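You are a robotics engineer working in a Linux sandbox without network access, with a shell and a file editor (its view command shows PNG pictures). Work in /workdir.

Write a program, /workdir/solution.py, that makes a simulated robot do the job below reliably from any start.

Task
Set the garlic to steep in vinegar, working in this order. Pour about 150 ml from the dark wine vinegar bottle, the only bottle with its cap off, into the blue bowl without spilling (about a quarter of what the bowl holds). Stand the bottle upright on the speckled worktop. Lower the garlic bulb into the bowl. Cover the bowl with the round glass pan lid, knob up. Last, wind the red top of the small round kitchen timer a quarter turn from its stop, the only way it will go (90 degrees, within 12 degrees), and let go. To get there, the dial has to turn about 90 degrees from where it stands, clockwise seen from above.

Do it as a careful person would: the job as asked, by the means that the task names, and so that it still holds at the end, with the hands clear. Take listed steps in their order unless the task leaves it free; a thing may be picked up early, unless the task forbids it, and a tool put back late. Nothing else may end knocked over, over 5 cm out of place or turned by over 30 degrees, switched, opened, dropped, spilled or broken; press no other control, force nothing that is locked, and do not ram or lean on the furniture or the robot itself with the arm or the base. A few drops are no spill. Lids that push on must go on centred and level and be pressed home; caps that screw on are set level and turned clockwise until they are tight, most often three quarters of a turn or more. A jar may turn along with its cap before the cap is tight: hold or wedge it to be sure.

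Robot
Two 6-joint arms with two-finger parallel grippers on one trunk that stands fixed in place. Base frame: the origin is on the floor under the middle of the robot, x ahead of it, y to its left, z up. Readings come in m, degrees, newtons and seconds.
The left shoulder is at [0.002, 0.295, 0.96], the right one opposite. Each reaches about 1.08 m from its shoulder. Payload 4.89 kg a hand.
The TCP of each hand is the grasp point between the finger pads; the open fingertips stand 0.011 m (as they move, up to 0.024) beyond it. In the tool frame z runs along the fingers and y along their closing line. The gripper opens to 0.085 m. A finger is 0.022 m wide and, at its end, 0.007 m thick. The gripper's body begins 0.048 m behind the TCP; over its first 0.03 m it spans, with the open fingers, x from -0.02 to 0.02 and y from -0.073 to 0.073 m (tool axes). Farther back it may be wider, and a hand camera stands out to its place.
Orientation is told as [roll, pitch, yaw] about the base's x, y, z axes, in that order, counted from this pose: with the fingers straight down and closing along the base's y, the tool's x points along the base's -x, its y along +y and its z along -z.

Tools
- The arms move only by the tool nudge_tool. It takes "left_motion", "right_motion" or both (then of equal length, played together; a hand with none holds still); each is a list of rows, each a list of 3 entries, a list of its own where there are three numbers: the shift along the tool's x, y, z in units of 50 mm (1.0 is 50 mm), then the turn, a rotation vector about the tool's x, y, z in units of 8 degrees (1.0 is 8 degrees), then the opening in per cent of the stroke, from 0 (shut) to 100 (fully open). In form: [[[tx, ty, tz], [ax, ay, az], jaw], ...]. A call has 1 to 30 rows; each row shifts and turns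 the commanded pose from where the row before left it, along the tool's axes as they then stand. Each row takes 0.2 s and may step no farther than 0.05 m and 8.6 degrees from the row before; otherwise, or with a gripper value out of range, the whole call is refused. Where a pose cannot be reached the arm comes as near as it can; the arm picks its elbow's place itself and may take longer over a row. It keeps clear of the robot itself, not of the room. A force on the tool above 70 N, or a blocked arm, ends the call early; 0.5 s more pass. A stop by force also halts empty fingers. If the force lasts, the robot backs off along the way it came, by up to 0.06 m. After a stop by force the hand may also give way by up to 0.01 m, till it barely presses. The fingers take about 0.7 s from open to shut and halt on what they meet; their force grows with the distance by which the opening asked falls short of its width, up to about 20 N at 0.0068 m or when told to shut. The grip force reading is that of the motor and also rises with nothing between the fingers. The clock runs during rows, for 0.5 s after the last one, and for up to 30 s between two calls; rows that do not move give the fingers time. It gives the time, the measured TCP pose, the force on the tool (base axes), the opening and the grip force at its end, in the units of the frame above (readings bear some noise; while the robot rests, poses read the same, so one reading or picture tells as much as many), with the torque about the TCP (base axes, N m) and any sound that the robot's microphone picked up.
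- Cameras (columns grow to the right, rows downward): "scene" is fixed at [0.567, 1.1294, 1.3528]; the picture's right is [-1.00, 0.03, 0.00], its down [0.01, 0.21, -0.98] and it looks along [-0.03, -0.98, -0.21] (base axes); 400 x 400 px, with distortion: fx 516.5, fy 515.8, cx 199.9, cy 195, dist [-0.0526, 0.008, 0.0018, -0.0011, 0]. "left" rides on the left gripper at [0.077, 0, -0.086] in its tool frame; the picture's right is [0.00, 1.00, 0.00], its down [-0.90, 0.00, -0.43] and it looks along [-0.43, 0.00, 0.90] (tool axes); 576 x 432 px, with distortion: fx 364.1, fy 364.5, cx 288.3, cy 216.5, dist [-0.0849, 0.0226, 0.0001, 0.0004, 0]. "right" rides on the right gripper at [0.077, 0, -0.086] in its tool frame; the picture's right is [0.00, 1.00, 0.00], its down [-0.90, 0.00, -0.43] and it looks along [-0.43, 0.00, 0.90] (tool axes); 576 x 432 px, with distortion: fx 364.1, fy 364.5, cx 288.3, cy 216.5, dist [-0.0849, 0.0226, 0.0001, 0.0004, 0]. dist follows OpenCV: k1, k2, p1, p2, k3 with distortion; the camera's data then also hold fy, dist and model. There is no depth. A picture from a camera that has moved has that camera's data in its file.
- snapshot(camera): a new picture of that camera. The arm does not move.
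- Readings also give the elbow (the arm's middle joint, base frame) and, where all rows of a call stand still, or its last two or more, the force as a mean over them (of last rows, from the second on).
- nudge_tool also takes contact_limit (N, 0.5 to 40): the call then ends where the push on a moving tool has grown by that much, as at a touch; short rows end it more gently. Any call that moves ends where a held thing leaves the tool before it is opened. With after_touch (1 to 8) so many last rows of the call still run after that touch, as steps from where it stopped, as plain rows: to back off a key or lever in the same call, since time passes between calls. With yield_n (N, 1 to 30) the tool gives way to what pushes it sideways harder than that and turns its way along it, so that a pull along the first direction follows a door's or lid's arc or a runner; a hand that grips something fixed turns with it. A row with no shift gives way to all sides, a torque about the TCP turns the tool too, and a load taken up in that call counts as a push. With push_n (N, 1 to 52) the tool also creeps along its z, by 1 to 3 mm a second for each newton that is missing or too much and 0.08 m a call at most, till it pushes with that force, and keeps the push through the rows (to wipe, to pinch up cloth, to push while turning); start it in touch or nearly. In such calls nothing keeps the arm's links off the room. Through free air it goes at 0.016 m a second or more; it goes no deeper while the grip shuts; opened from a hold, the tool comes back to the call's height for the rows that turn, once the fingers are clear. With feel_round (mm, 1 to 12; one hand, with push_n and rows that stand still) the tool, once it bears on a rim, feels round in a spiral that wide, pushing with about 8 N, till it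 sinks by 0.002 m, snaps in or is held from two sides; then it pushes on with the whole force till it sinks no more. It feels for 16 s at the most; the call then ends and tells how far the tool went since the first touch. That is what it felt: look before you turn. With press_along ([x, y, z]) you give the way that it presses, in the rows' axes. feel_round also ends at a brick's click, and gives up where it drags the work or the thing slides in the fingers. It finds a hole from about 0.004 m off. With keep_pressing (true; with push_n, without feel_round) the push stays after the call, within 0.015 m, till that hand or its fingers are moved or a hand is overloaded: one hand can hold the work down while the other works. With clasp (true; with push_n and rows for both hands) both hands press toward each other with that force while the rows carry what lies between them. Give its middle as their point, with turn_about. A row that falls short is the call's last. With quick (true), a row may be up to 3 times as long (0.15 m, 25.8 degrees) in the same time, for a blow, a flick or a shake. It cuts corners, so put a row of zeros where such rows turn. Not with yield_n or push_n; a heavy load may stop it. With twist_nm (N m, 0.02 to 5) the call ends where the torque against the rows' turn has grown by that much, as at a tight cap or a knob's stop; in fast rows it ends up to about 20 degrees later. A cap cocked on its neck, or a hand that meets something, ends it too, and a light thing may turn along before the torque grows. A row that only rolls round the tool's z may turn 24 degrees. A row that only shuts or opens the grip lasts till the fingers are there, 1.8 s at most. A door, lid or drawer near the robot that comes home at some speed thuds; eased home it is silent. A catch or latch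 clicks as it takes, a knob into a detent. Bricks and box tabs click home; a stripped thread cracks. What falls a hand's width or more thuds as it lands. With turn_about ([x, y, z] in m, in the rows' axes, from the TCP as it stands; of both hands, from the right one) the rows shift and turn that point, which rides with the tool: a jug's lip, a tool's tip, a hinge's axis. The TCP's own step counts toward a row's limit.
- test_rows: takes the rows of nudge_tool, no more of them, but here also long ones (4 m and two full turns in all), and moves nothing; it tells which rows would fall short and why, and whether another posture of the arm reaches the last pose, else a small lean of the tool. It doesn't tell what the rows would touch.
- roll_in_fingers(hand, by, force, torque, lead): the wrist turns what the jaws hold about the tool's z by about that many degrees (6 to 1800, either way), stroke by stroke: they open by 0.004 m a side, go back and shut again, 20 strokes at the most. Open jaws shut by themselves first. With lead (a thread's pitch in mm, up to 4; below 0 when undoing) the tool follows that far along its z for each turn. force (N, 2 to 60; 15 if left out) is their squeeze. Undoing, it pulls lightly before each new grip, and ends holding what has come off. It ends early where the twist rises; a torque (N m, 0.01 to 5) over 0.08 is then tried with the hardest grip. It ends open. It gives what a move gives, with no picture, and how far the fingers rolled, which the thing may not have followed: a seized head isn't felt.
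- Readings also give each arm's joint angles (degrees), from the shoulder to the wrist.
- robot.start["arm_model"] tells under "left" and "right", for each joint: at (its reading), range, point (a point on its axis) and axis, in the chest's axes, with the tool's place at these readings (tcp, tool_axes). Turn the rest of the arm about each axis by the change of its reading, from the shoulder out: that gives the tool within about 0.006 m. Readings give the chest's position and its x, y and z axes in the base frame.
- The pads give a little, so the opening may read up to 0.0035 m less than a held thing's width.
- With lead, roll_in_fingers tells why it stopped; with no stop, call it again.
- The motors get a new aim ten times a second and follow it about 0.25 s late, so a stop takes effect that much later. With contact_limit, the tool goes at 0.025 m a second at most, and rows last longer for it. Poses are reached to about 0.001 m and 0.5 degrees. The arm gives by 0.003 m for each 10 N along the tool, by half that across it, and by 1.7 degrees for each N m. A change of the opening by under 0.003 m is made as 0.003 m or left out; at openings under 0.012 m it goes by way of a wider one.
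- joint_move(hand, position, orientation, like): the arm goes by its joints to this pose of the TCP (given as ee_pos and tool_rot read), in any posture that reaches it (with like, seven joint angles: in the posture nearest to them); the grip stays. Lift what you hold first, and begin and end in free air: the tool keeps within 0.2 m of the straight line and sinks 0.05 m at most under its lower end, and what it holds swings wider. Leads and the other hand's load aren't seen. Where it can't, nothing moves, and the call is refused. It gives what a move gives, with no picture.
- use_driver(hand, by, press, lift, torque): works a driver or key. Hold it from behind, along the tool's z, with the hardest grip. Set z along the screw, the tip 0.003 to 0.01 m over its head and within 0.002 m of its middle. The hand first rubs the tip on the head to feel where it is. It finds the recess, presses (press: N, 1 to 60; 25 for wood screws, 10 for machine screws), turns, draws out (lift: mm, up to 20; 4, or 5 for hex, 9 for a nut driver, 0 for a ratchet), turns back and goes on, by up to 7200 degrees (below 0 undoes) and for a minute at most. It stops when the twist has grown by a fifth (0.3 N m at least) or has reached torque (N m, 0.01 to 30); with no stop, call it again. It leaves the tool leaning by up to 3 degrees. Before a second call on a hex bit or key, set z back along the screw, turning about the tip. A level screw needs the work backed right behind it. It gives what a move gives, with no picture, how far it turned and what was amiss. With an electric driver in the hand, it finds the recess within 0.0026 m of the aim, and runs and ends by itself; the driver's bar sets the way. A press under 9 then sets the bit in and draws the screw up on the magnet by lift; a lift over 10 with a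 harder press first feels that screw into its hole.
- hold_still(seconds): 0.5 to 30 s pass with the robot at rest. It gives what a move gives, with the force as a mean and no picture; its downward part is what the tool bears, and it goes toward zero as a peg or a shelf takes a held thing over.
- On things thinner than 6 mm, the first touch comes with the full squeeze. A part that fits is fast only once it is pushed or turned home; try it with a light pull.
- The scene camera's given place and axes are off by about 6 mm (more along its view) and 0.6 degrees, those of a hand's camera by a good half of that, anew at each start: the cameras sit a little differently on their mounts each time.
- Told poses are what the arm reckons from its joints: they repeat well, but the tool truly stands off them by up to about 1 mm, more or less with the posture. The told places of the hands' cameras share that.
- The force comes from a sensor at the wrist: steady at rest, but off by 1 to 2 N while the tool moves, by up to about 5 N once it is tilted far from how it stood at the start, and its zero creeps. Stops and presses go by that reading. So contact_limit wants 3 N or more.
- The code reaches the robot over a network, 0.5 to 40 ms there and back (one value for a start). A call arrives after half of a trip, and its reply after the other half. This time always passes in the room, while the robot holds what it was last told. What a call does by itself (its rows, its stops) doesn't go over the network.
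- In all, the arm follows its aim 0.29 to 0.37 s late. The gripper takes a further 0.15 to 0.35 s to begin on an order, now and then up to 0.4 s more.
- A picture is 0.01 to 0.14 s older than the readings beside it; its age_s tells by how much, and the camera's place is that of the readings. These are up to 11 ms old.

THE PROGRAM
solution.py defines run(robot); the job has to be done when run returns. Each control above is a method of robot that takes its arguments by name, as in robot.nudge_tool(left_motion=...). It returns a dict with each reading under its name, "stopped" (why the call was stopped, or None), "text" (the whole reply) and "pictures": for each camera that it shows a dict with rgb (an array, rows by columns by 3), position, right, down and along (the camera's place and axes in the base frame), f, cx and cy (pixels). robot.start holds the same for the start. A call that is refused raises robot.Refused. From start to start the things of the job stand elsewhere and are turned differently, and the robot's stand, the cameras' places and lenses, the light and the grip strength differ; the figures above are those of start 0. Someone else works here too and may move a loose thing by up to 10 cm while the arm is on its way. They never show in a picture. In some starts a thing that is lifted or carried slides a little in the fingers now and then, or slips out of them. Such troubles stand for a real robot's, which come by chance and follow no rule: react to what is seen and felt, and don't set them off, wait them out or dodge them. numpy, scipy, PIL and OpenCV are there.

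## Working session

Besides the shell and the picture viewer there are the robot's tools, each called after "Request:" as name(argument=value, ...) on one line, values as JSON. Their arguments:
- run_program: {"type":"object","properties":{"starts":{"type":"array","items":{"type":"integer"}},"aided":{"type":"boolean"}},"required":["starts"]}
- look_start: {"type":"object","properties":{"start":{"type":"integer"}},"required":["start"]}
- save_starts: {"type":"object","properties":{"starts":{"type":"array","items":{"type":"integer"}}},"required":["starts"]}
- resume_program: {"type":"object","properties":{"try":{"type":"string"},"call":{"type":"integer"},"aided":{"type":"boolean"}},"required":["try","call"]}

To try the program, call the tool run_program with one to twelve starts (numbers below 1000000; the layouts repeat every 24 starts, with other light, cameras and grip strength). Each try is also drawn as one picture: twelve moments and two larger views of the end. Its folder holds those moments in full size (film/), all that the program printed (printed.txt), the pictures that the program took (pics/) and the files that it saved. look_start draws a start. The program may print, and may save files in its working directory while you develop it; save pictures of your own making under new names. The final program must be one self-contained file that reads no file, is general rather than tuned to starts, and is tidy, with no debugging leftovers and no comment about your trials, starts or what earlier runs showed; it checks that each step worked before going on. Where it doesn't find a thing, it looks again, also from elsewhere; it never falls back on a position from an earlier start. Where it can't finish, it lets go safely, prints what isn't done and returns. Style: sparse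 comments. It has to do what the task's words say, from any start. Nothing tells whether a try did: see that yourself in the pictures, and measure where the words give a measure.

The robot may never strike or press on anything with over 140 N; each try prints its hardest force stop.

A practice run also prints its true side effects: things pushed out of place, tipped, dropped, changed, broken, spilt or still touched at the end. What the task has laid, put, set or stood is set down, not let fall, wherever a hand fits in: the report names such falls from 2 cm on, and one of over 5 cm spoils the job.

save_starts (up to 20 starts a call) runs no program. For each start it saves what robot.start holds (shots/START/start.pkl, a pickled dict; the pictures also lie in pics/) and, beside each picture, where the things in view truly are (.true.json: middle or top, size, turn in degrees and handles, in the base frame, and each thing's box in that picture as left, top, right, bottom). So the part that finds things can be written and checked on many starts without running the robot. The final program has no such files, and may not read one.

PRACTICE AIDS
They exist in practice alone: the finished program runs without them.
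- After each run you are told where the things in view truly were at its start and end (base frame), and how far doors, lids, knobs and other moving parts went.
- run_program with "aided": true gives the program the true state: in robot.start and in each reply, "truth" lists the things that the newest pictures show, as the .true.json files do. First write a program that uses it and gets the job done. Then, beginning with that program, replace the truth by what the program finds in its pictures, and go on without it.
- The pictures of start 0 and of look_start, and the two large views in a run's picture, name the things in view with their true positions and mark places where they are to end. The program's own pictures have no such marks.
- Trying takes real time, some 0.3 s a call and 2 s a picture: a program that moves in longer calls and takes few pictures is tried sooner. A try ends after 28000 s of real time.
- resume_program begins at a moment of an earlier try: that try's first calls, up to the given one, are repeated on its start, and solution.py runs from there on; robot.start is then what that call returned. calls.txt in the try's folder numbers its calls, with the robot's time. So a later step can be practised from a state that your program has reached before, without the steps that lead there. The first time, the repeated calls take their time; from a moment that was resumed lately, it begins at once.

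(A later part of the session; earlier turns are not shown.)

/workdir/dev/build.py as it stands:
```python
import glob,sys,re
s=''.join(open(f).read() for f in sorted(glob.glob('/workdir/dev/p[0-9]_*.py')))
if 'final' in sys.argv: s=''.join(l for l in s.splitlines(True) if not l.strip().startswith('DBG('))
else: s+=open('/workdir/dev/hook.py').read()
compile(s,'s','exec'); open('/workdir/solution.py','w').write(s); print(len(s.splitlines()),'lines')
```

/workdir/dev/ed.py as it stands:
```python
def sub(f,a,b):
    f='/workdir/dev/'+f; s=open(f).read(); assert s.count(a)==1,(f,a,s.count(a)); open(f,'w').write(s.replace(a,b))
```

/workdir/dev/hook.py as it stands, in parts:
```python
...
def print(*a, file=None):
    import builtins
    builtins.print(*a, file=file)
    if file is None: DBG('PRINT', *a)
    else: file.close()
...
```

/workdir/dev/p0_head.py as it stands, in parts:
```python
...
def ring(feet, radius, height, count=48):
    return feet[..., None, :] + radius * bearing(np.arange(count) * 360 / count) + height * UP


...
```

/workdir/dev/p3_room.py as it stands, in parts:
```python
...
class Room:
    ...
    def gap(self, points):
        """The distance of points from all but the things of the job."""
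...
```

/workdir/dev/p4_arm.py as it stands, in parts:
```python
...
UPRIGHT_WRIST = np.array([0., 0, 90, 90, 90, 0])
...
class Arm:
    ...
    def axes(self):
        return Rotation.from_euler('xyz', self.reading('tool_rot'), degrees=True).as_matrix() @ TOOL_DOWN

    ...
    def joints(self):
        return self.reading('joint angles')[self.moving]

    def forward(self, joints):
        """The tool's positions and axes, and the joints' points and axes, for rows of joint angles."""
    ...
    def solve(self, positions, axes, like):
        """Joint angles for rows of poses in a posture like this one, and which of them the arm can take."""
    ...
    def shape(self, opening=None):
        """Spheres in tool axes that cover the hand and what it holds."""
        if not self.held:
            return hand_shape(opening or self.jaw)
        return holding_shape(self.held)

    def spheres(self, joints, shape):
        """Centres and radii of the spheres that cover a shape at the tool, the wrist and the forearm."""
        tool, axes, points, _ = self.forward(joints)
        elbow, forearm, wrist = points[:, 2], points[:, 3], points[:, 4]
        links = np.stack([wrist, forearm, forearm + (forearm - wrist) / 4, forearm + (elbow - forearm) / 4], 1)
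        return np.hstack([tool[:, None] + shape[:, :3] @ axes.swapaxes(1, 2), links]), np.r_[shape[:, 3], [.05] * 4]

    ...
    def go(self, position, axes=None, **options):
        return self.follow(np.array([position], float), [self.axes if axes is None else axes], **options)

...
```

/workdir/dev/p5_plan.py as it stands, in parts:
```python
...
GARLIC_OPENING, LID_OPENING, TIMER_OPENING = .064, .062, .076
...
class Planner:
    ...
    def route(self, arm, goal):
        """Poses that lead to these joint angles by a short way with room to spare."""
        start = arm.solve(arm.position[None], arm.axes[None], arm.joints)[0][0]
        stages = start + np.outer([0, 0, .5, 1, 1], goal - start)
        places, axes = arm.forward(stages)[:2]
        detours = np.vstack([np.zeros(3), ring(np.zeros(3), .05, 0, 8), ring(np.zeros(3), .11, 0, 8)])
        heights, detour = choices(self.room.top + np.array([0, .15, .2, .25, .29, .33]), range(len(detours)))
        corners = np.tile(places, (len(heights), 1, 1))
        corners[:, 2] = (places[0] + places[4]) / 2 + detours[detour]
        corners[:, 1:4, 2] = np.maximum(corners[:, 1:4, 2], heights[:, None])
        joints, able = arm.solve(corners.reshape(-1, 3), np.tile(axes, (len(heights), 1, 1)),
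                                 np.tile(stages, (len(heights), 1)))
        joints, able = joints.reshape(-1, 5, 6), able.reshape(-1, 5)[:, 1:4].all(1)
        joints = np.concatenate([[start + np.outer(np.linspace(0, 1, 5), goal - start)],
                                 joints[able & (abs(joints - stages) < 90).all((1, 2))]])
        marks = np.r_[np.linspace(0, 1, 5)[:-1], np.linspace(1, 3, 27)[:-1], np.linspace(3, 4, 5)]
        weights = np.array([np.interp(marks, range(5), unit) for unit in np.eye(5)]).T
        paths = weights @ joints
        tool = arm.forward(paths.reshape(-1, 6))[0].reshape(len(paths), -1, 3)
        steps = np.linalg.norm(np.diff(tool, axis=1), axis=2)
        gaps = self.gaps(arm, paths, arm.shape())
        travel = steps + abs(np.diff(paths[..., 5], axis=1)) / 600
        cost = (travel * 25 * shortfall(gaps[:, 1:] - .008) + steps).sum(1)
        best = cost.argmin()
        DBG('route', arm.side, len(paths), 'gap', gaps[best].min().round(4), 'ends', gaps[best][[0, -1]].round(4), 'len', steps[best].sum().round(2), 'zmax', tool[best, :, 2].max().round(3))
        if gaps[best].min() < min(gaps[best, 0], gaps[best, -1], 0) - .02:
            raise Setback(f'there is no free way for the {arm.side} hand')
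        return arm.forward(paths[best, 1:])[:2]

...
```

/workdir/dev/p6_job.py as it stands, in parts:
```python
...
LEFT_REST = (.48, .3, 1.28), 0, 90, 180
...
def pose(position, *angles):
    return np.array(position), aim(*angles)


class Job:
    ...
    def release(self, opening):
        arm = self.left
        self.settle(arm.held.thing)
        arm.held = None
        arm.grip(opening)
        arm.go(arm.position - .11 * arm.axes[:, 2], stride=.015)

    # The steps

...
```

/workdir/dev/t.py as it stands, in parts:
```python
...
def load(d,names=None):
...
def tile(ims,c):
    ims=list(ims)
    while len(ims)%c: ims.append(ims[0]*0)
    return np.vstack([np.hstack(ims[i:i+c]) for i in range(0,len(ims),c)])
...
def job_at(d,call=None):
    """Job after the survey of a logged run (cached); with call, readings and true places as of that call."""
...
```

```bash
cd /workdir/dev; cat p4_arm.py t.py hook.py s.sh c60.py
```

```text
# The arms

UPRIGHT_WRIST = np.array([0., 0, 90, 90, 90, 0])
FLIPPED_WRIST = np.array([0., 0, 90, -20, -70, 0])
STROKE = .085
TOOL_DOWN = np.diag([-1., 1., -1.])
CAMERA_PLACE, CAMERA_SIGHT = np.array([.077, 0, -.086]), np.array([-.43, 0, .9])

Held = collections.namedtuple('Held', 'thing foot axes width loose', defaults=[False])


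def hand_shape(opening):
    """Spheres (x, y, z, radius) in tool axes that cover the hand."""
    half = opening / 2
    tip = np.interp(opening, (.04, .052, .066, .085), (.023, .021, .018, .011))
    levels = np.array([-.09, -.076, -.065, -.055, -.046, -.038, -.026, -.012, 0, tip])
    backs = np.interp(levels, (-.09, -.046, -.038, -.01), (.069, half + .036, half + .034, half + .008))
    widths = np.interp(levels, (-.026, -.012), (.015, .011))
    spheres = [(edge * x, side * y, z, 0) for x, y, z in zip(widths, backs, levels)
               for edge in (-1, 0, 1) for side in (-1, 1)]
    spheres += [(0, 0, z, .04) for z in np.arange(-.105, -.29, -.025)]
    spheres += [(0, 0, -.07, .025), (.08, 0, -.095, .024), (.05, 0, -.1, .02), (-.04, 0, -.097, .024)]
    return np.array(spheres)


class Arm:
    def __init__(self, robot, readings, side):
        self.robot, self.readings, self.side = robot, readings, side
        model = robot.start['arm_model'][side]
        self.moving = np.ptp(model['range'], axis=1) > 0
        self.zero, self.range, self.points, self.spins = (
            np.array(model[key], float)[self.moving] for key in ('at', 'range', 'point', 'axis'))
        self.spins /= np.linalg.norm(self.spins, axis=1, keepdims=True)
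        self.points += robot.start['chest position']
        self.tool = np.add(model['tcp'], robot.start['chest position']), np.transpose(model['tool_axes'])
        self.mount = np.zeros(6)
        self.jaw = STROKE
        self.held = self.lost = None

    def reading(self, name):
        return np.array(self.readings[f'{self.side}_{name}'], float)

    @property
    def position(self):
        return self.reading('ee_pos')

    @property
    def axes(self):
        return Rotation.from_euler('xyz', self.reading('tool_rot'), degrees=True).as_matrix() @ TOOL_DOWN

    @property
    def joints(self):
        return self.reading('joint angles')[self.moving]

    def forward(self, joints):
        """The tool's positions and axes, and the joints' points and axes, for rows of joint angles."""
        rotation, shift = np.tile(np.eye(3), (len(joints), 1, 1)), np.zeros((len(joints), 3))
        points, spins = [], []
        for angles, point, spin in zip(np.radians(joints - self.zero).T, self.points, self.spins):
            points.append(rotation @ point + shift)
            spins.append(rotation @ spin)
            rotation = rotation @ turn(angles[:, None] * spin)
            shift = points[-1] - rotation @ point
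        return rotation @ self.tool[0] + shift, rotation @ self.tool[1], np.stack(points, 1), np.stack(spins, 1)

    def solve(self, positions, axes, like):
        """Joint angles for rows of poses in a posture like this one, and which of them the arm can take."""
        joints = np.array(np.broadcast_to(like, (len(positions), 6)))
        for _ in range(40):
            tool, tool_axes, points, spins = self.forward(joints)
            error = np.hstack([positions - tool, .3 * np.cross(tool_axes[..., 2], axes[..., 2])])
            fingers = tool_axes[:, None, :, 2]
            motion = np.concatenate([np.cross(spins, tool[:, None] - points),
                                     .3 * np.cross(fingers, np.cross(spins, fingers))], 2)[:, :5]
            step = np.linalg.solve(motion @ motion.swapaxes(1, 2) + 1e-4 * np.eye(5), motion @ error[..., None])[..., 0]
            joints[:, :5] += np.degrees(step / np.maximum(1, abs(step).max(1, keepdims=True) / .25))
            if abs(error).max() < 1e-4:
                break
        roll = np.degrees((tool_axes @ turn_between(tool_axes, axes)[..., None])[..., 0] * spins[:, 5]).sum(1)
        joints[:, 5] = (joints[:, 5] + roll + 180) % 360 - 180
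        bend = joints[:, 4] * np.sign(np.asarray(like)[..., 4])
        within = ((joints > self.range[:, 0] + 8) & (joints < self.range[:, 1] - 8)).all(1)
        return joints, within & (abs(error).max(1) < 1e-3) & (bend > 22) & (bend < 142) & (joints[:, 2] > 18)

    def shape(self, opening=None):
        """Spheres in tool axes that cover the hand and what it holds."""
        if not self.held:
            return hand_shape(opening or self.jaw)
        return holding_shape(self.held)

    def spheres(self, joints, shape):
        """Centres and radii of the spheres that cover a shape at the tool, the wrist and the forearm."""
        tool, axes, points, _ = self.forward(joints)
        elbow, forearm, wrist = points[:, 2], points[:, 3], points[:, 4]
        links = np.stack([wrist, forearm, forearm + (forearm - wrist) / 4, forearm + (elbow - forearm) / 4], 1)
        return np.hstack([tool[:, None] + shape[:, :3] @ axes.swapaxes(1, 2), links]), np.r_[shape[:, 3], [.05] * 4]

    def look(self):
        picture = self.robot.snapshot(camera=self.side)['pictures'][self.side]
        return View(picture, self.side, self.reading('opening'), self.mount)

    def call(self, tool, **arguments):
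        try:
            self.readings.update(getattr(self.robot, tool)(**arguments))
        except self.robot.Refused as refusal:
            raise Setback(f'a move was refused: {refusal}') from refusal
        if self.held:
            self.check_hold()
        return self.readings['stopped']

    def check_hold(self):
        thing, opening = self.held.thing, self.reading('opening')
        thing.foot = self.position + self.axes @ self.held.foot
        if opening < .005:
            self.held, self.lost = None, thing
            raise Setback(f'the {thing.name} slipped out')
        if opening < self.held.width - .005:
            self.held = self.held._replace(width=opening, loose=True)
            raise Setback(f'the {thing.name} is slipping')

    def rows(self, positions, axes, **options):
        """Go through these poses, one to a row; tells why the arm stopped early, if it did."""
        before = np.vstack([self.position, positions[:-1]]), np.concatenate([[self.axes], axes[:-1]])
        shifts = np.einsum('nij,ni->nj', before[1], positions - before[0]) / .05
        turns = np.degrees(turn_between(before[1], axes)) / 8
        rows = [[shift.tolist(), spin.tolist(), 100 * self.jaw / STROKE] for shift, spin in zip(shifts, turns)]
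        return self.call('nudge_tool', **{f'{self.side}_motion': rows}, **options)

    def follow(self, positions, axes, stride=.036, swing=7., **options):
        """Go along a path with a gentle start and end; tells whether a touch that was asked for ended it."""
        positions, axes = np.vstack([self.position, positions]), np.concatenate([[self.axes], axes])
        effort = np.maximum(np.linalg.norm(np.diff(positions, axis=0), axis=1) / stride,
                            np.degrees(np.linalg.norm(turn_between(axes[:-1], axes[1:]), axis=1)) / swing)
        effort = np.r_[0, np.cumsum(effort + 1e-6)]
        turning = Slerp(effort, Rotation.from_matrix(axes))
        ends = np.linspace(0, effort[-1], int(effort[-1] // 25) + 2)
        for first, last in zip(ends, ends[1:]):
            count = int(last - first) + (3 if last - first > 2 else 2)
            speed = np.minimum(1, np.minimum(np.arange(1, count + 1), np.arange(count, 0, -1)) / 3)
            marks = np.minimum(first + (last - first) * np.r_[np.cumsum(speed) / speed.sum(), 1], last)
            along = np.column_stack([np.interp(marks, effort, values) for values in positions.T])
            stopped = self.rows(along, turning(marks).as_matrix(), **options)
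            if stopped and options.get('contact_limit'):
                return True
            if stopped or np.linalg.norm(self.position - along[-1]) > .012:
                raise Setback(f'the {self.side} arm was held up: {stopped or "out of reach"}')
        return False

    def go(self, position, axes=None, **options):
        return self.follow(np.array([position], float), [self.axes if axes is None else axes], **options)

    def grip(self, opening):
        self.jaw = opening
        self.rows(self.position[None], self.axes[None])

    def change_posture(self, position, axes, like):
        joints = np.zeros(len(self.moving))
        joints[self.moving] = self.solve(position[None], axes[None], like)[0][0]
        angles = Rotation.from_matrix(axes @ TOOL_DOWN).as_euler('xyz', degrees=True)
        self.call('joint_move', hand=self.side, position=position.tolist(), orientation=angles.tolist(),
                  like=joints.tolist())
        self.call('hold_still', seconds=.5)


def holding_shape(held):
    shell = held.foot + held.thing.shell() @ held.axes.T
    return np.vstack([hand_shape(held.width), np.pad(shell, ((0, 0), (0, 1)))])
import pickle,glob,os,sys,time
ns={'DBG':print}
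def lib():
    for f in sorted(glob.glob('/workdir/dev/p[0-9]_*.py')): exec(compile(open(f).read(),f,'exec'),ns)
    return ns
globals().update(lib())
np.set_printoptions(precision=4,suppress=True,linewidth=160)
SUR=['La','Lb','Lt','Lc','Ld','Ra','Rb','Rc']
def load(d,names=None):
    V={};T={}
    for f in sorted(glob.glob(d+'/*.pkl'),key=os.path.getmtime):
        n=os.path.basename(f)[:-4]
        if n=='cal' or (names and n not in names): continue
        p=pickle.load(open(f,'rb')); s=p['state']
        h=min(('left','right'),key=lambda h:np.linalg.norm(np.array(s[h+'_ee_pos'])-p['position']))
        V[n]=View(p,h,s[h+'_opening'],np.zeros(6)); V[n].state=s
        V[n].truth={t['name']:t for t in p['truth'] or []}
        for k,t in V[n].truth.items(): T.setdefault(k,t)
    return V,T
def loadcal(d,fresh=False):
    V,T=load(d)
    if fresh or not os.path.exists(d+'/cal.pkl'):
        top=worktop_height(V['La'],V['Lb']); print('top0',top)
        top,m=calibrate([V[n] for n in SUR if n in V],top)
        bare=bare_cells([V[n] for n in SUR if n in V],top)
        pickle.dump((top,m,bare,{n:(V[n].position,V[n].axes) for n in SUR if n in V}),open(d+'/cal.pkl','wb'))
    top,m,bare,own=pickle.load(open(d+'/cal.pkl','rb'))
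    for v in V.values(): v.mount(m[v.hand])
    for n,(p,a) in own.items(): V[n].position,V[n].axes=p,a
    return V,T,top,m,bare
def save(im,f='/workdir/dev/m.png'): cv2.imwrite(f,np.ascontiguousarray(np.nan_to_num(im).clip(0,255).astype(np.uint8)[...,::-1]))
def tile(ims,c):
    ims=list(ims)
    while len(ims)%c: ims.append(ims[0]*0)
    return np.vstack([np.hstack(ims[i:i+c]) for i in range(0,len(ims),c)])
RUNS=sorted(glob.glob('/workdir/runs/007_*'))
import re
NMS={'bottle':'wine vinegar bottle','bowl':'cereal bowl','lid':'saucepan lid','garlic':'garlic bulb','timer':'dial'}
def logviews(d,want=None):
    """{call number: View} of a dev run, with .truth (latest), .state; plus top."""
    txt=open(d+('/dbg.txt' if os.path.exists(d+'/dbg.txt') else '/printed.txt')).read(); l=[x for x in txt.split('\n') if '] room ' in x][0]
    top=float(l.split()[2]); m=eval(l[l.index('{'):],{'array':np.array})
    start,log=pickle.load(open(d+'/log.pk','rb')); st=dict(start); T={}; V={}
    for i,(n,k,o) in enumerate(log,1):
        for t in o.get('truth') or []: T[t['name']]=t
        if n=='snapshot':
            if want is None or i in want:
                h=k['camera']; V[i]=v=View(o['pictures'][h],h,st[h+'_opening'],m[h]); v.truth=dict(T); v.state=dict(st)
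        else: st.update(o)
    return V,top
def spots(d,name):
    return [(int(x[1:x.index(']')]),np.array(re.findall(r'-?\d+\.\d*',x.split('[')[2].split(']')[0]),float)) for x in open(d+('/dbg.txt' if os.path.exists(d+'/dbg.txt') else '/printed.txt')) if f'] spot {name} ' in x]
def draw(v,curves,k=1):
    im=cv2.resize(255*(v.rgb/255)**.7,None,fx=k,fy=k,interpolation=cv2.INTER_CUBIC)
    for c in curves:
        for a,b in zip(*v.project(c.reshape(-1,3))):
            if np.isfinite(a+b) and abs(a)<1000: cv2.circle(im,(int((a+.5)*k),int((b+.5)*k)),1,(0,255,0),-1)
    return im
class Fake:
    class Refused(Exception): pass
    def __init__(s,d):
        s.start,s.log=pickle.load(open(f'/workdir/runs/{d}/log.pk','rb')); s.i=0
    def __getattr__(s,n):
        def f(**k):
            m,_,o=s.log[s.i]; s.i+=1; assert m==n,(s.i,m,n); return o
        return f
def job_at(d,call=None):
    """Job after the survey of a logged run (cached); with call, readings and true places as of that call."""
    r=Fake(d); j=Job(r); c=f'/workdir/runs/{d}/survey.pk'; dbg=ns['DBG']; ns['DBG']=lambda *a,**k:0
    if os.path.exists(c):
        j.top,feet,m,rd,r.i=pickle.load(open(c,'rb')); room=Room.__new__(Room); room.__dict__=rd
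        for t_,f in zip(j.things,feet): t_.foot=f
        for a,x in zip(j.arms,m): a.mount=x
        j.plan=Planner(room,j.things,j.arms)
    else:
        j.survey(); pickle.dump((j.top,[x.foot for x in j.things],[a.mount for a in j.arms],j.plan.room.__dict__,r.i),open(c,'wb'))
    ns['DBG']=dbg; T={}
    for n,k,o in r.log[:call or r.i]:
        if n!='snapshot': j.left.readings.update(o)
        for t_ in o.get('truth') or []: T[t_['name']]=t_
    if call:
        for x in j.things:
            c=np.array(T[NMS[x.name]]['centre']); x.foot=c-UP*{'bottle':.126,'bowl':.034,'garlic':.028,'lid':.029,'timer':.048}[x.name]
    j.truth=T
    return j
ns['DBG']=lambda *a,truth=None,room=None:print(*a)
import json
from PIL import Image
def picviews(d,mounts=None,only=None):
    V={}
    for f in sorted(glob.glob(d+'/pics/*.png')):
        n,h=os.path.basename(f)[:-4].split('_')
        if n=='000' or h=='scene' or (only and not only(int(n),h)): continue
        p=json.load(open(f[:-3]+'json')); p['rgb']=np.array(Image.open(f).convert('RGB'))
        V[int(n)]=View(p,h,.085,mounts[h] if mounts else np.zeros(6))
    return V


# ---- dev only ----
import pickle, time as _time
np.set_printoptions(precision=4, suppress=True, linewidth=170)
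FAULTS = False
_T = {}
_NM = {'bottle': 'wine vinegar bottle', 'bowl': 'cereal bowl', 'lid': 'saucepan lid', 'garlic': 'garlic bulb', 'timer': 'dial'}
_LOG = []
def DBG(*a, truth=None, room=None):
    if truth is not None and _NM[truth.name] in _T:
        t = _T[_NM[truth.name]]; a += ('TRUE', t['centre'], t.get('tilt'), t.get('now', ''))
    if room is not None:
        H = (room.distance < 0).sum(2) * room.LAYER
        im = cv2.applyColorMap((H / .39 * 255).astype(np.uint8), cv2.COLORMAP_TURBO); im[H == 0] = 40; im[(H == 0) & room.bare[::3, ::3]] = 110
        cv2.imwrite('room.png', im)
    print(f'[{len(_LOG)}]', *a, file=open('dbg.txt', 'a'))
class _Proxy:
    def __init__(s, r): s.r = r; s.start = r.start; s.Refused = r.Refused
    def __getattr__(s, n):
        def f(**k):
            o = getattr(s.r, n)(**k)
            _LOG.append((n, k, o))
            for t in o.get('truth') or []: _T[t['name']] = t
            if o.get('stopped') and not k.get('contact_limit'): print('   STOPPED', o['stopped'])
            for l in o.get('text', '').split('\n'):
                if 'microphone' in l or 'sound' in l or 'heard' in l: print('   SOUND', l[:200])
            return o
        return f
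_run = run
def print(*a, file=None):
    import builtins
    builtins.print(*a, file=file)
    if file is None: DBG('PRINT', *a)
    else: file.close()
def _faults(mode):
    DBG('mode', mode)
    def twist(arm, deg):
        T = turn(np.radians([0, deg, 0])); arm.held = arm.held._replace(foot=T @ arm.held.foot, axes=T @ arm.held.axes)
    def wrap(cls, name, before=None, after=None):
        f = getattr(cls, name); n = [0]
        def g(s, *a, **k):
            n[0] += 1; i = n[0]
            if before: before(s, i, *a)
            r = f(s, *a, **k)
            if after: after(s, i, *a)
            return r
        g.__name__ = name; setattr(cls, name, g)
    def drop(name):
        done = []
        def after(j, i, thing, *a, **k):
            if thing.name == name and not done:
                done.append(1); arm = j.left; held, arm.held = arm.held, None
                arm.grip(.07); arm.go(arm.position + .05 * UP, stride=.015); arm.held = held; arm.grip(0.)
        wrap(Job, 'pick_up', after=after)
    def shift(step, name, d):
        def before(j, i):
            if i == 1: t = getattr(j, name); t.foot = t.foot + np.r_[d, 0]
        wrap(Job, step, before=before)
    if mode in (0, 1): wrap(Job, 'take_bottle', after=lambda j, i: i == 1 and twist(j.left, 13 if mode else -13))
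    if mode in (2, 3):
        st = []
        wrap(Job, 'stand_bottle', before=lambda j, i: st.append(1))
        wrap(Job, 'present_bottle', after=lambda j, i: st == [1] and (st.append(1), twist(j.left, 12 if mode == 2 else -12)))
    if mode in (0, 2): drop('garlic'); shift('wind_timer', 'timer', (.03, .06))
    if mode in (1, 3): drop('lid'); shift('add_garlic', 'bowl', (-.04, -.05))
    if mode == 2: shift('take_bottle', 'bottle', (-.06, .02))
    if mode == 3: shift('pour', 'bowl', (-.03, -.07))
    def once(name, act):
        done = []
        def after(j, i, thing, *a, **k):
            if thing.name == name and not done: done.append(1); act(j)
        wrap(Job, 'pick_up', after=after)
    def lose(j):
        arm = j.left; held, arm.held = arm.held, None
        arm.go(arm.position - .028 * UP, stride=.008); arm.grip(STROKE)
        arm.go(arm.position - .07 * arm.axes[:, 2], stride=.015); arm.held = held; arm.grip(0.)
    def loosen(j):
        arm = j.left; arm.held = arm.held._replace(width=arm.held.width + .007)
    if mode == 4: once('bottle', lose); once('garlic', loosen)
    if mode == 5: once('bottle', loosen); once('lid', loosen)
WEIGH = False
SLOW = False
def _slow(mode):
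    global AFTERFLOW
    DBG('slow mode', mode); rng = np.random.default_rng(mode); g = Job.gauge
    def gauge(j):
        r = g(j)
        if mode >= 1: _time.sleep(rng.choice([.4, .5, .6, 2.5]))
        return r
    Job.gauge = gauge
    if mode == 0: AFTERFLOW = 45
    for n in ('add_garlic', 'cover_bowl', 'wind_timer'): setattr(Job, n, lambda j: None)
def _weigh(j, label):
    """bottle stands on the worktop between shut fingers; compare lifted with and without it"""
    arm = j.left; held, arm.held = arm.held, None
    p, ax = arm.position, arm.axes; out = []
    def mean():
        arm.call('hold_still', seconds=.5); arm.call('hold_still', seconds=1); return arm.reading('mean force')[2]
    for _ in range(4):
        arm.grip(STROKE); arm.go(p + .008 * UP, ax, stride=.004); a = mean(); arm.go(p, ax, stride=.004)
        arm.grip(0.); arm.go(p + .008 * UP, ax, stride=.004); b = mean()
        arm.go(p - .003 * UP, ax, stride=.003, contact_limit=4); out += [a, b]
    arm.grip(STROKE); arm.go(p + .008 * UP, ax, stride=.004); out.append(mean()); arm.go(p, ax, stride=.004); arm.grip(0.)
    o = np.array(out); w = (o[:-1:2] + o[2::2]) / 2 - o[1::2]
    print('WEIGHT', label, w.round(2), w.mean().round(3)); arm.held = held
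def _weighing():
    g, r = Job.grasp, Job.release
    def grasp(j, arm, thing, *a, **k):
        reach = g(j, arm, thing, *a, **k)
        if thing is j.bottle: _weigh(j, 'before')
        return reach
    def release(j, opening):
        if j.left.held.thing is j.bottle: _weigh(j, 'after')
        r(j, opening)
    Job.grasp, Job.release = grasp, release
    for n in ('add_garlic', 'cover_bowl', 'wind_timer'): setattr(Job, n, lambda j: None)
def run(robot):
    if WEIGH: _weighing()
    if SLOW: _slow(int(abs(robot.start['left_ee_pos'][0]) * 1e4) % 4)
    if FAULTS: _faults(int(abs(robot.start['left_ee_pos'][0]) * 1e4) % 6)
    try: _run(_Proxy(robot))
    finally:
        pickle.dump((robot.start, _LOG), open('log.pk', 'wb')); print('cpu', round(_time.process_time()), 'calls', len(_LOG), 'rss', __import__('resource').getrusage(0).ru_maxrss // 1024)
#!/bin/bash
# summary of dev runs: s.sh 010
for d in /workdir/runs/$1_*; do echo "== $(basename $d) $(grep -E 'weigh' $d/dbg.txt | tr -d '[]' | awk '{z[NR]=$NF} END{printf "dW %.1f", z[2]-z[1]}') $(grep -E '\] poured' $d/dbg.txt | awk '{printf "ml %.0f",$3}') survey $(grep survey $d/dbg.txt | awk '{printf "%s ",$4}') gaps $(grep -E 'grasp' $d/dbg.txt | awk '{printf "%s ",$5}') pour $(grep 'pour plan' $d/dbg.txt | awk '{printf "%s ",$8}') minroute $(grep route $d/dbg.txt | awk '{print $6}' | sort -g | head -1) above $(grep 'set down' $d/dbg.txt | awk '{printf "%s ",$7}') searches $(grep -cE 'spot [a-z]+ 2 ' $d/dbg.txt)"; grep PRINT $d/dbg.txt | grep -vE "Done|cpu" | cut -c1-140; done
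# least true clearance of the wrist cap from hood panel / cupboards along commanded rows: c60.py RUNPREFIX...
import glob,pickle,sys,json,numpy as np
from scipy.spatial.transform import Rotation as Ro
def off(s):
    for f in glob.glob(f'/workdir/shots/{s%24}/pics/*.true.json'):
        d=json.load(open(f)); d=d if isinstance(d,list) else d.get('things')
        for t in d:
            if t['name']=='mixer lid': return np.array(t['centre'][:2])-(.72,-.37)
def box(p,lo,hi): return np.linalg.norm(np.maximum(np.maximum(np.array(lo)-p,p-np.array(hi)),0))
for pre in sys.argv[1:]:
  for f in sorted(glob.glob(f'/workdir/runs/{pre}_*/log.pk')):
    s=int(f.split('start')[1].split('/')[0]); o=off(s)
    if o is None: o=np.zeros(2)
    o=np.r_[o,0]; start,log=pickle.load(open(f,'rb')); st=dict(start); best=(9,); lean=0
    for i,(n,k,r) in enumerate(log,1):
        for h in('left','right'):
            rows=k.get(h+'_motion')
            if not rows: continue
            p=np.array(st[h+'_ee_pos']); A=Ro.from_euler('xyz',st[h+'_tool_rot'],degrees=True).as_matrix()@np.diag([-1,1,-1.])
            for sh,tu,_ in rows:
                p=p+A@np.array(sh)*.05; A=A@Ro.from_rotvec(np.radians(tu)*8).as_matrix(); c=p-.265*A[:,2]-o
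                g=min(box(c,(.497,.13,1.592),(2,.152,3)),box(c,(.66,-2,1.592),(2,.14,3)))-.045
                if g<best[0]: best=(round(g,3),i,h,p.round(2).tolist())
        lean+='leant' in r.get('text','')
        if n!='snapshot': st.update(r)
    print(f.split('/')[-2],*best,'LEANT' if lean else '')
```

```bash
cd /workdir/dev; tail -32 ../runs/027_start409618/dbg.txt | cut -c1-200; cat > c61.py <<'E'
from t import *
j=job_at('027_start409618',174)
a=j.left; print(a.position,a.joints,a.axes[:,2], j.plan.room.front,j.plan.room.left, j.top)
a.jaw=LID_OPENING
pos,ax=pose(*LEFT_REST)
goal=a.solve(pos[None],ax[None],UPRIGHT_WRIST)[0][0]; print(goal)
path=a.joints+np.outer(np.linspace(0,1,11),goal-a.joints)
c,r=a.spheres(path,a.shape())
g=j.plan.room.gap(c)-r
for i in range(11): k=g[i].argmin(); print(a.forward(path[i:i+1])[0][0], g[i].min().round(4), k, c[i,k])
E
python3 c61.py
```

```text
[154] route left 68 gap 0.0575 ends [0.0575 0.0934] len 0.22 zmax 1.113
[156] spot lid 1 0.77 [0.5626 0.0123 0.9451] moved 1.2 home 0.77 TRUE [0.562, 0.013, 0.974] 0 
[158] spot lid 1 0.75 [0.5623 0.0127 0.9451] moved 0.8 home 0.75 TRUE [0.562, 0.013, 0.974] 0 
[160] spot lid 1 0.73 [0.5623 0.0127 0.9451] moved 0.8 home 0.73 TRUE [0.562, 0.013, 0.974] 0 
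[162] spot lid 1 0.73 [0.5619 0.0127 0.9451] moved 0.4 home 0.73 TRUE [0.562, 0.013, 0.974] 0 
[162] grasp lid gap 0.0594 q [ 27.  17.  94. 121.  89.  -3.] TRUE [0.562, 0.013, 0.974] 0 
[164]   opening 0.0403 F [ 0.6 -1.2 -0.2] off [-0.5969  0.4054  0.3421]
[165]   lifted 0.0403 F [-0.2 -0.9 -3.5] M [ 0.11 -0.02  0.02] TRUE [0.562, 0.013, 1.006] 0 
[165] route left 35 gap -0.0005 ends [ 0.0517 -0.0005] len 0.29 zmax 1.113
[167] spot bowl 1 0.53 [ 0.6403 -0.2012  0.9451] moved 0.8 home 0.53 TRUE [0.64, -0.201, 0.979] 0 
[169] spot bowl 1 0.41 [ 0.6354 -0.2016  0.9451] moved 4.5 home 0.41 TRUE [0.64, -0.201, 0.979] 0 
[170] set down lid True above 0.0001 F [ 0.3 -0.5 -1.7]
[173] spot lid 1 0.75 [ 0.6407 -0.1976  1.0131] moved 0.6 home 0.75 TRUE [0.641, -0.197, 1.042] 0 
[174] spot bowl 1 0.68 [ 0.6395 -0.2012  0.9451] moved 0.8 home 0.69 TRUE [0.64, -0.201, 0.979] 0 
[174] route left 1 gap -0.0244 ends [0.041  0.1017] len 0.57 zmax 1.297
[174] PRINT wind_timer: there is no free way for the left hand
[174] route left 1 gap -0.0244 ends [0.041  0.1017] len 0.57 zmax 1.297
[174] PRINT wind_timer: there is no free way for the left hand
[174] route left 1 gap -0.0244 ends [0.041  0.1017] len 0.57 zmax 1.297
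[174] PRINT wind_timer: there is no free way for the left hand
[174] route left 1 gap -0.0244 ends [0.041  0.1017] len 0.57 zmax 1.297
[174] PRINT wind_timer: there is no free way for the left hand
[174] route left 1 gap -0.0244 ends [0.041  0.1017] len 0.57 zmax 1.297
[174] PRINT wind_timer: there is no free way for the left hand
[174] route left 1 gap -0.0244 ends [0.041  0.1017] len 0.57 zmax 1.297
[174] PRINT wind_timer: there is no free way for the left hand
[174] route left 1 gap -0.0244 ends [0.041  0.1017] len 0.57 zmax 1.297
[174] PRINT wind_timer: there is no free way for the left hand
[174] PRINT Stopped: there is no free way for the left hand. Not done: wind the timer, clear the hands
[174] route left 1 gap -0.0244 ends [0.041  0.1017] len 0.57 zmax 1.297
[174] PRINT Could not clear the hands: there is no free way for the left hand
[174] PRINT cpu 61 calls 174 rss 300
[ 0.6183 -0.1931  1.1816] [39.8 54.7  4.8 68.5 94.8 29.3] [ 0.1734 -0.0362 -0.9842] 0.43400000000000005 0.10499999999999998 0.9450794104983792
[-1.9088 -6.8187 75.8991 69.091  90.0041 -1.9103]
[ 0.6181 -0.193   1.182 ] 0.0412 24 [ 0.6128 -0.2599  1.2302]
[ 0.6368 -0.1358  1.2098] 0.0639 67 [ 0.5926 -0.13    1.4862]
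[ 0.6471 -0.0772  1.2344] 0.0385 67 [ 0.6075 -0.0749  1.5116]
[ 0.649  -0.0186  1.2554] 0.0198 67 [ 0.6142 -0.0191  1.5332]
[0.6429 0.0388 1.2725] -0.0008 67 [0.6132 0.0362 1.5509]
[0.6293 0.0937 1.2853] -0.0141 67 [0.6047 0.0897 1.5642]
[0.6089 0.1451 1.2937] -0.0229 67 [0.5895 0.1405 1.573 ]
[0.5827 0.1921 1.2975] 0.0026 67 [0.5685 0.1876 1.5771]
[0.5517 0.2339 1.2965] 0.0452 67 [0.5425 0.2302 1.5763]
[0.5171 0.2699 1.2907] 0.077 72 [0.4132 0.272  1.5311]
[0.48 0.3  1.28] 0.1017 72 [0.38   0.2967 1.5221]
```

```bash
cd /workdir/dev; cat > c62.py <<'E'
import glob,pickle,numpy as np
for f in sorted(glob.glob('/workdir/runs/0[12]*_*/log.pk')):
    start,log=pickle.load(open(f,'rb')); best=(999,)
    for i,(n,k,r) in enumerate(log,1):
        for h in('left','right'):
            q=r.get(h+'_joint angles')
            if q is not None and n!='snapshot' and q[3]<best[0]: best=(q[3],h,i,len(log),np.round(r[h+'_ee_pos'],2).tolist())
    if best[0]<30: print(f.split('/')[-2],*best)
E
python3 c62.py; ls ../runs | wc -l; df -h /workdir | tail -1
```

```text
012_start10 13.6 left 169 186 [0.62, -0.19, 1.19]
027_start16 22.8 left 161 178 [0.67, -0.13, 1.18]
027_start2415 28.4 left 163 180 [0.64, -0.14, 1.18]
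027_start409618 4.8 left 172 174 [0.62, -0.19, 1.18]
124
/dev/vda        252G  9.4G   72G  12% /
```

```bash
cd /workdir/dev; cat > e1.py <<'E'
from ed import sub
sub('p5_plan.py', """        detours = np.vstack([np.zeros(3), ring(np.zeros(3), .05, 0, 8), ring(np.zeros(3), .11, 0, 8)])
""", """        rings = ((0, 0, 1), (.05, 0, 8), (.11, 0, 8), (0, -.04, 1), (.08, -.04, 8))
        detours = np.vstack([ring(np.zeros(3), *each) for each in rings])
""")
sub('p5_plan.py', """        joints, able = joints.reshape(-1, 5, 6), able.reshape(-1, 5)[:, 1:4].all(1)
""", """        joints, able = joints.reshape(-1, 5, 6), (able.reshape(-1, 5) | (corners == places).all(2)).all(1)
""")
sub('p6_job.py', """        arm.go(arm.position - .11 * arm.axes[:, 2], stride=.015)

    # The steps""", """        line = arm.position - np.outer(np.linspace(.07, .11, 5), arm.axes[:, 2])
        able = arm.solve(line, np.tile(arm.axes, (len(line), 1, 1)), arm.joints)[1]
        arm.go(line[able][-1] if able.any() else line[0], stride=.015)

    # The steps""")
E
python3 e1.py; cat > c61.py <<'E'
from t import *
j=job_at('027_start409618',174)
a=j.left; a.jaw=LID_OPENING
pos,ax=pose(*LEFT_REST)
goal=a.solve(pos[None],ax[None],UPRIGHT_WRIST)[0][0]
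t0=time.process_time(); p,x=j.plan.route(a,goal); print(time.process_time()-t0); print(p[::3])
j=job_at('027_start409618',171); a=j.left
line = a.position - np.outer(np.linspace(.07, .11, 5), a.axes[:, 2])
print(a.solve(line, np.tile(a.axes, (len(line), 1, 1)), a.joints))
E
python3 c61.py
```

```text
route left 79 gap 0.025 ends [0.041  0.1017] len 0.55 zmax 1.28
0.22233085400000008
[[ 0.6183 -0.1931  1.1816]
 [ 0.6183 -0.1931  1.1816]
 [ 0.6246 -0.1409  1.2014]
 [ 0.6171 -0.0838  1.2113]
 [ 0.5962 -0.0245  1.2103]
 [ 0.5628  0.0343  1.1977]
 [ 0.5493  0.098   1.2079]
 [ 0.5413  0.1614  1.2312]
 [ 0.5243  0.2193  1.2519]
 [ 0.4998  0.2703  1.2697]
 [ 0.48    0.3     1.28  ]
 [ 0.48    0.3     1.28  ]]
(array([[39.5421, 48.6748, 22.8707, 80.6078, 94.7351, 29.0393],
       [39.602 , 49.3923, 20.0025, 78.4522, 94.7446, 29.0987],
       [39.6622, 50.3967, 16.5501, 75.9992, 94.754 , 29.1583],
       [39.7226, 51.9228, 12.0242, 72.9946, 94.7635, 29.2181],
       [39.7822, 55.1257,  4.0181, 68.1978, 94.7717, 29.2748]]), array([ True,  True, False, False, False]))
```

```bash
cd /workdir; python3 dev/build.py; grep -nE "^(FAULTS|WEIGH|SLOW)" solution.py
```

```text
1559 lines
1441:FAULTS = False
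1517:WEIGH = False
1518:SLOW = False
```

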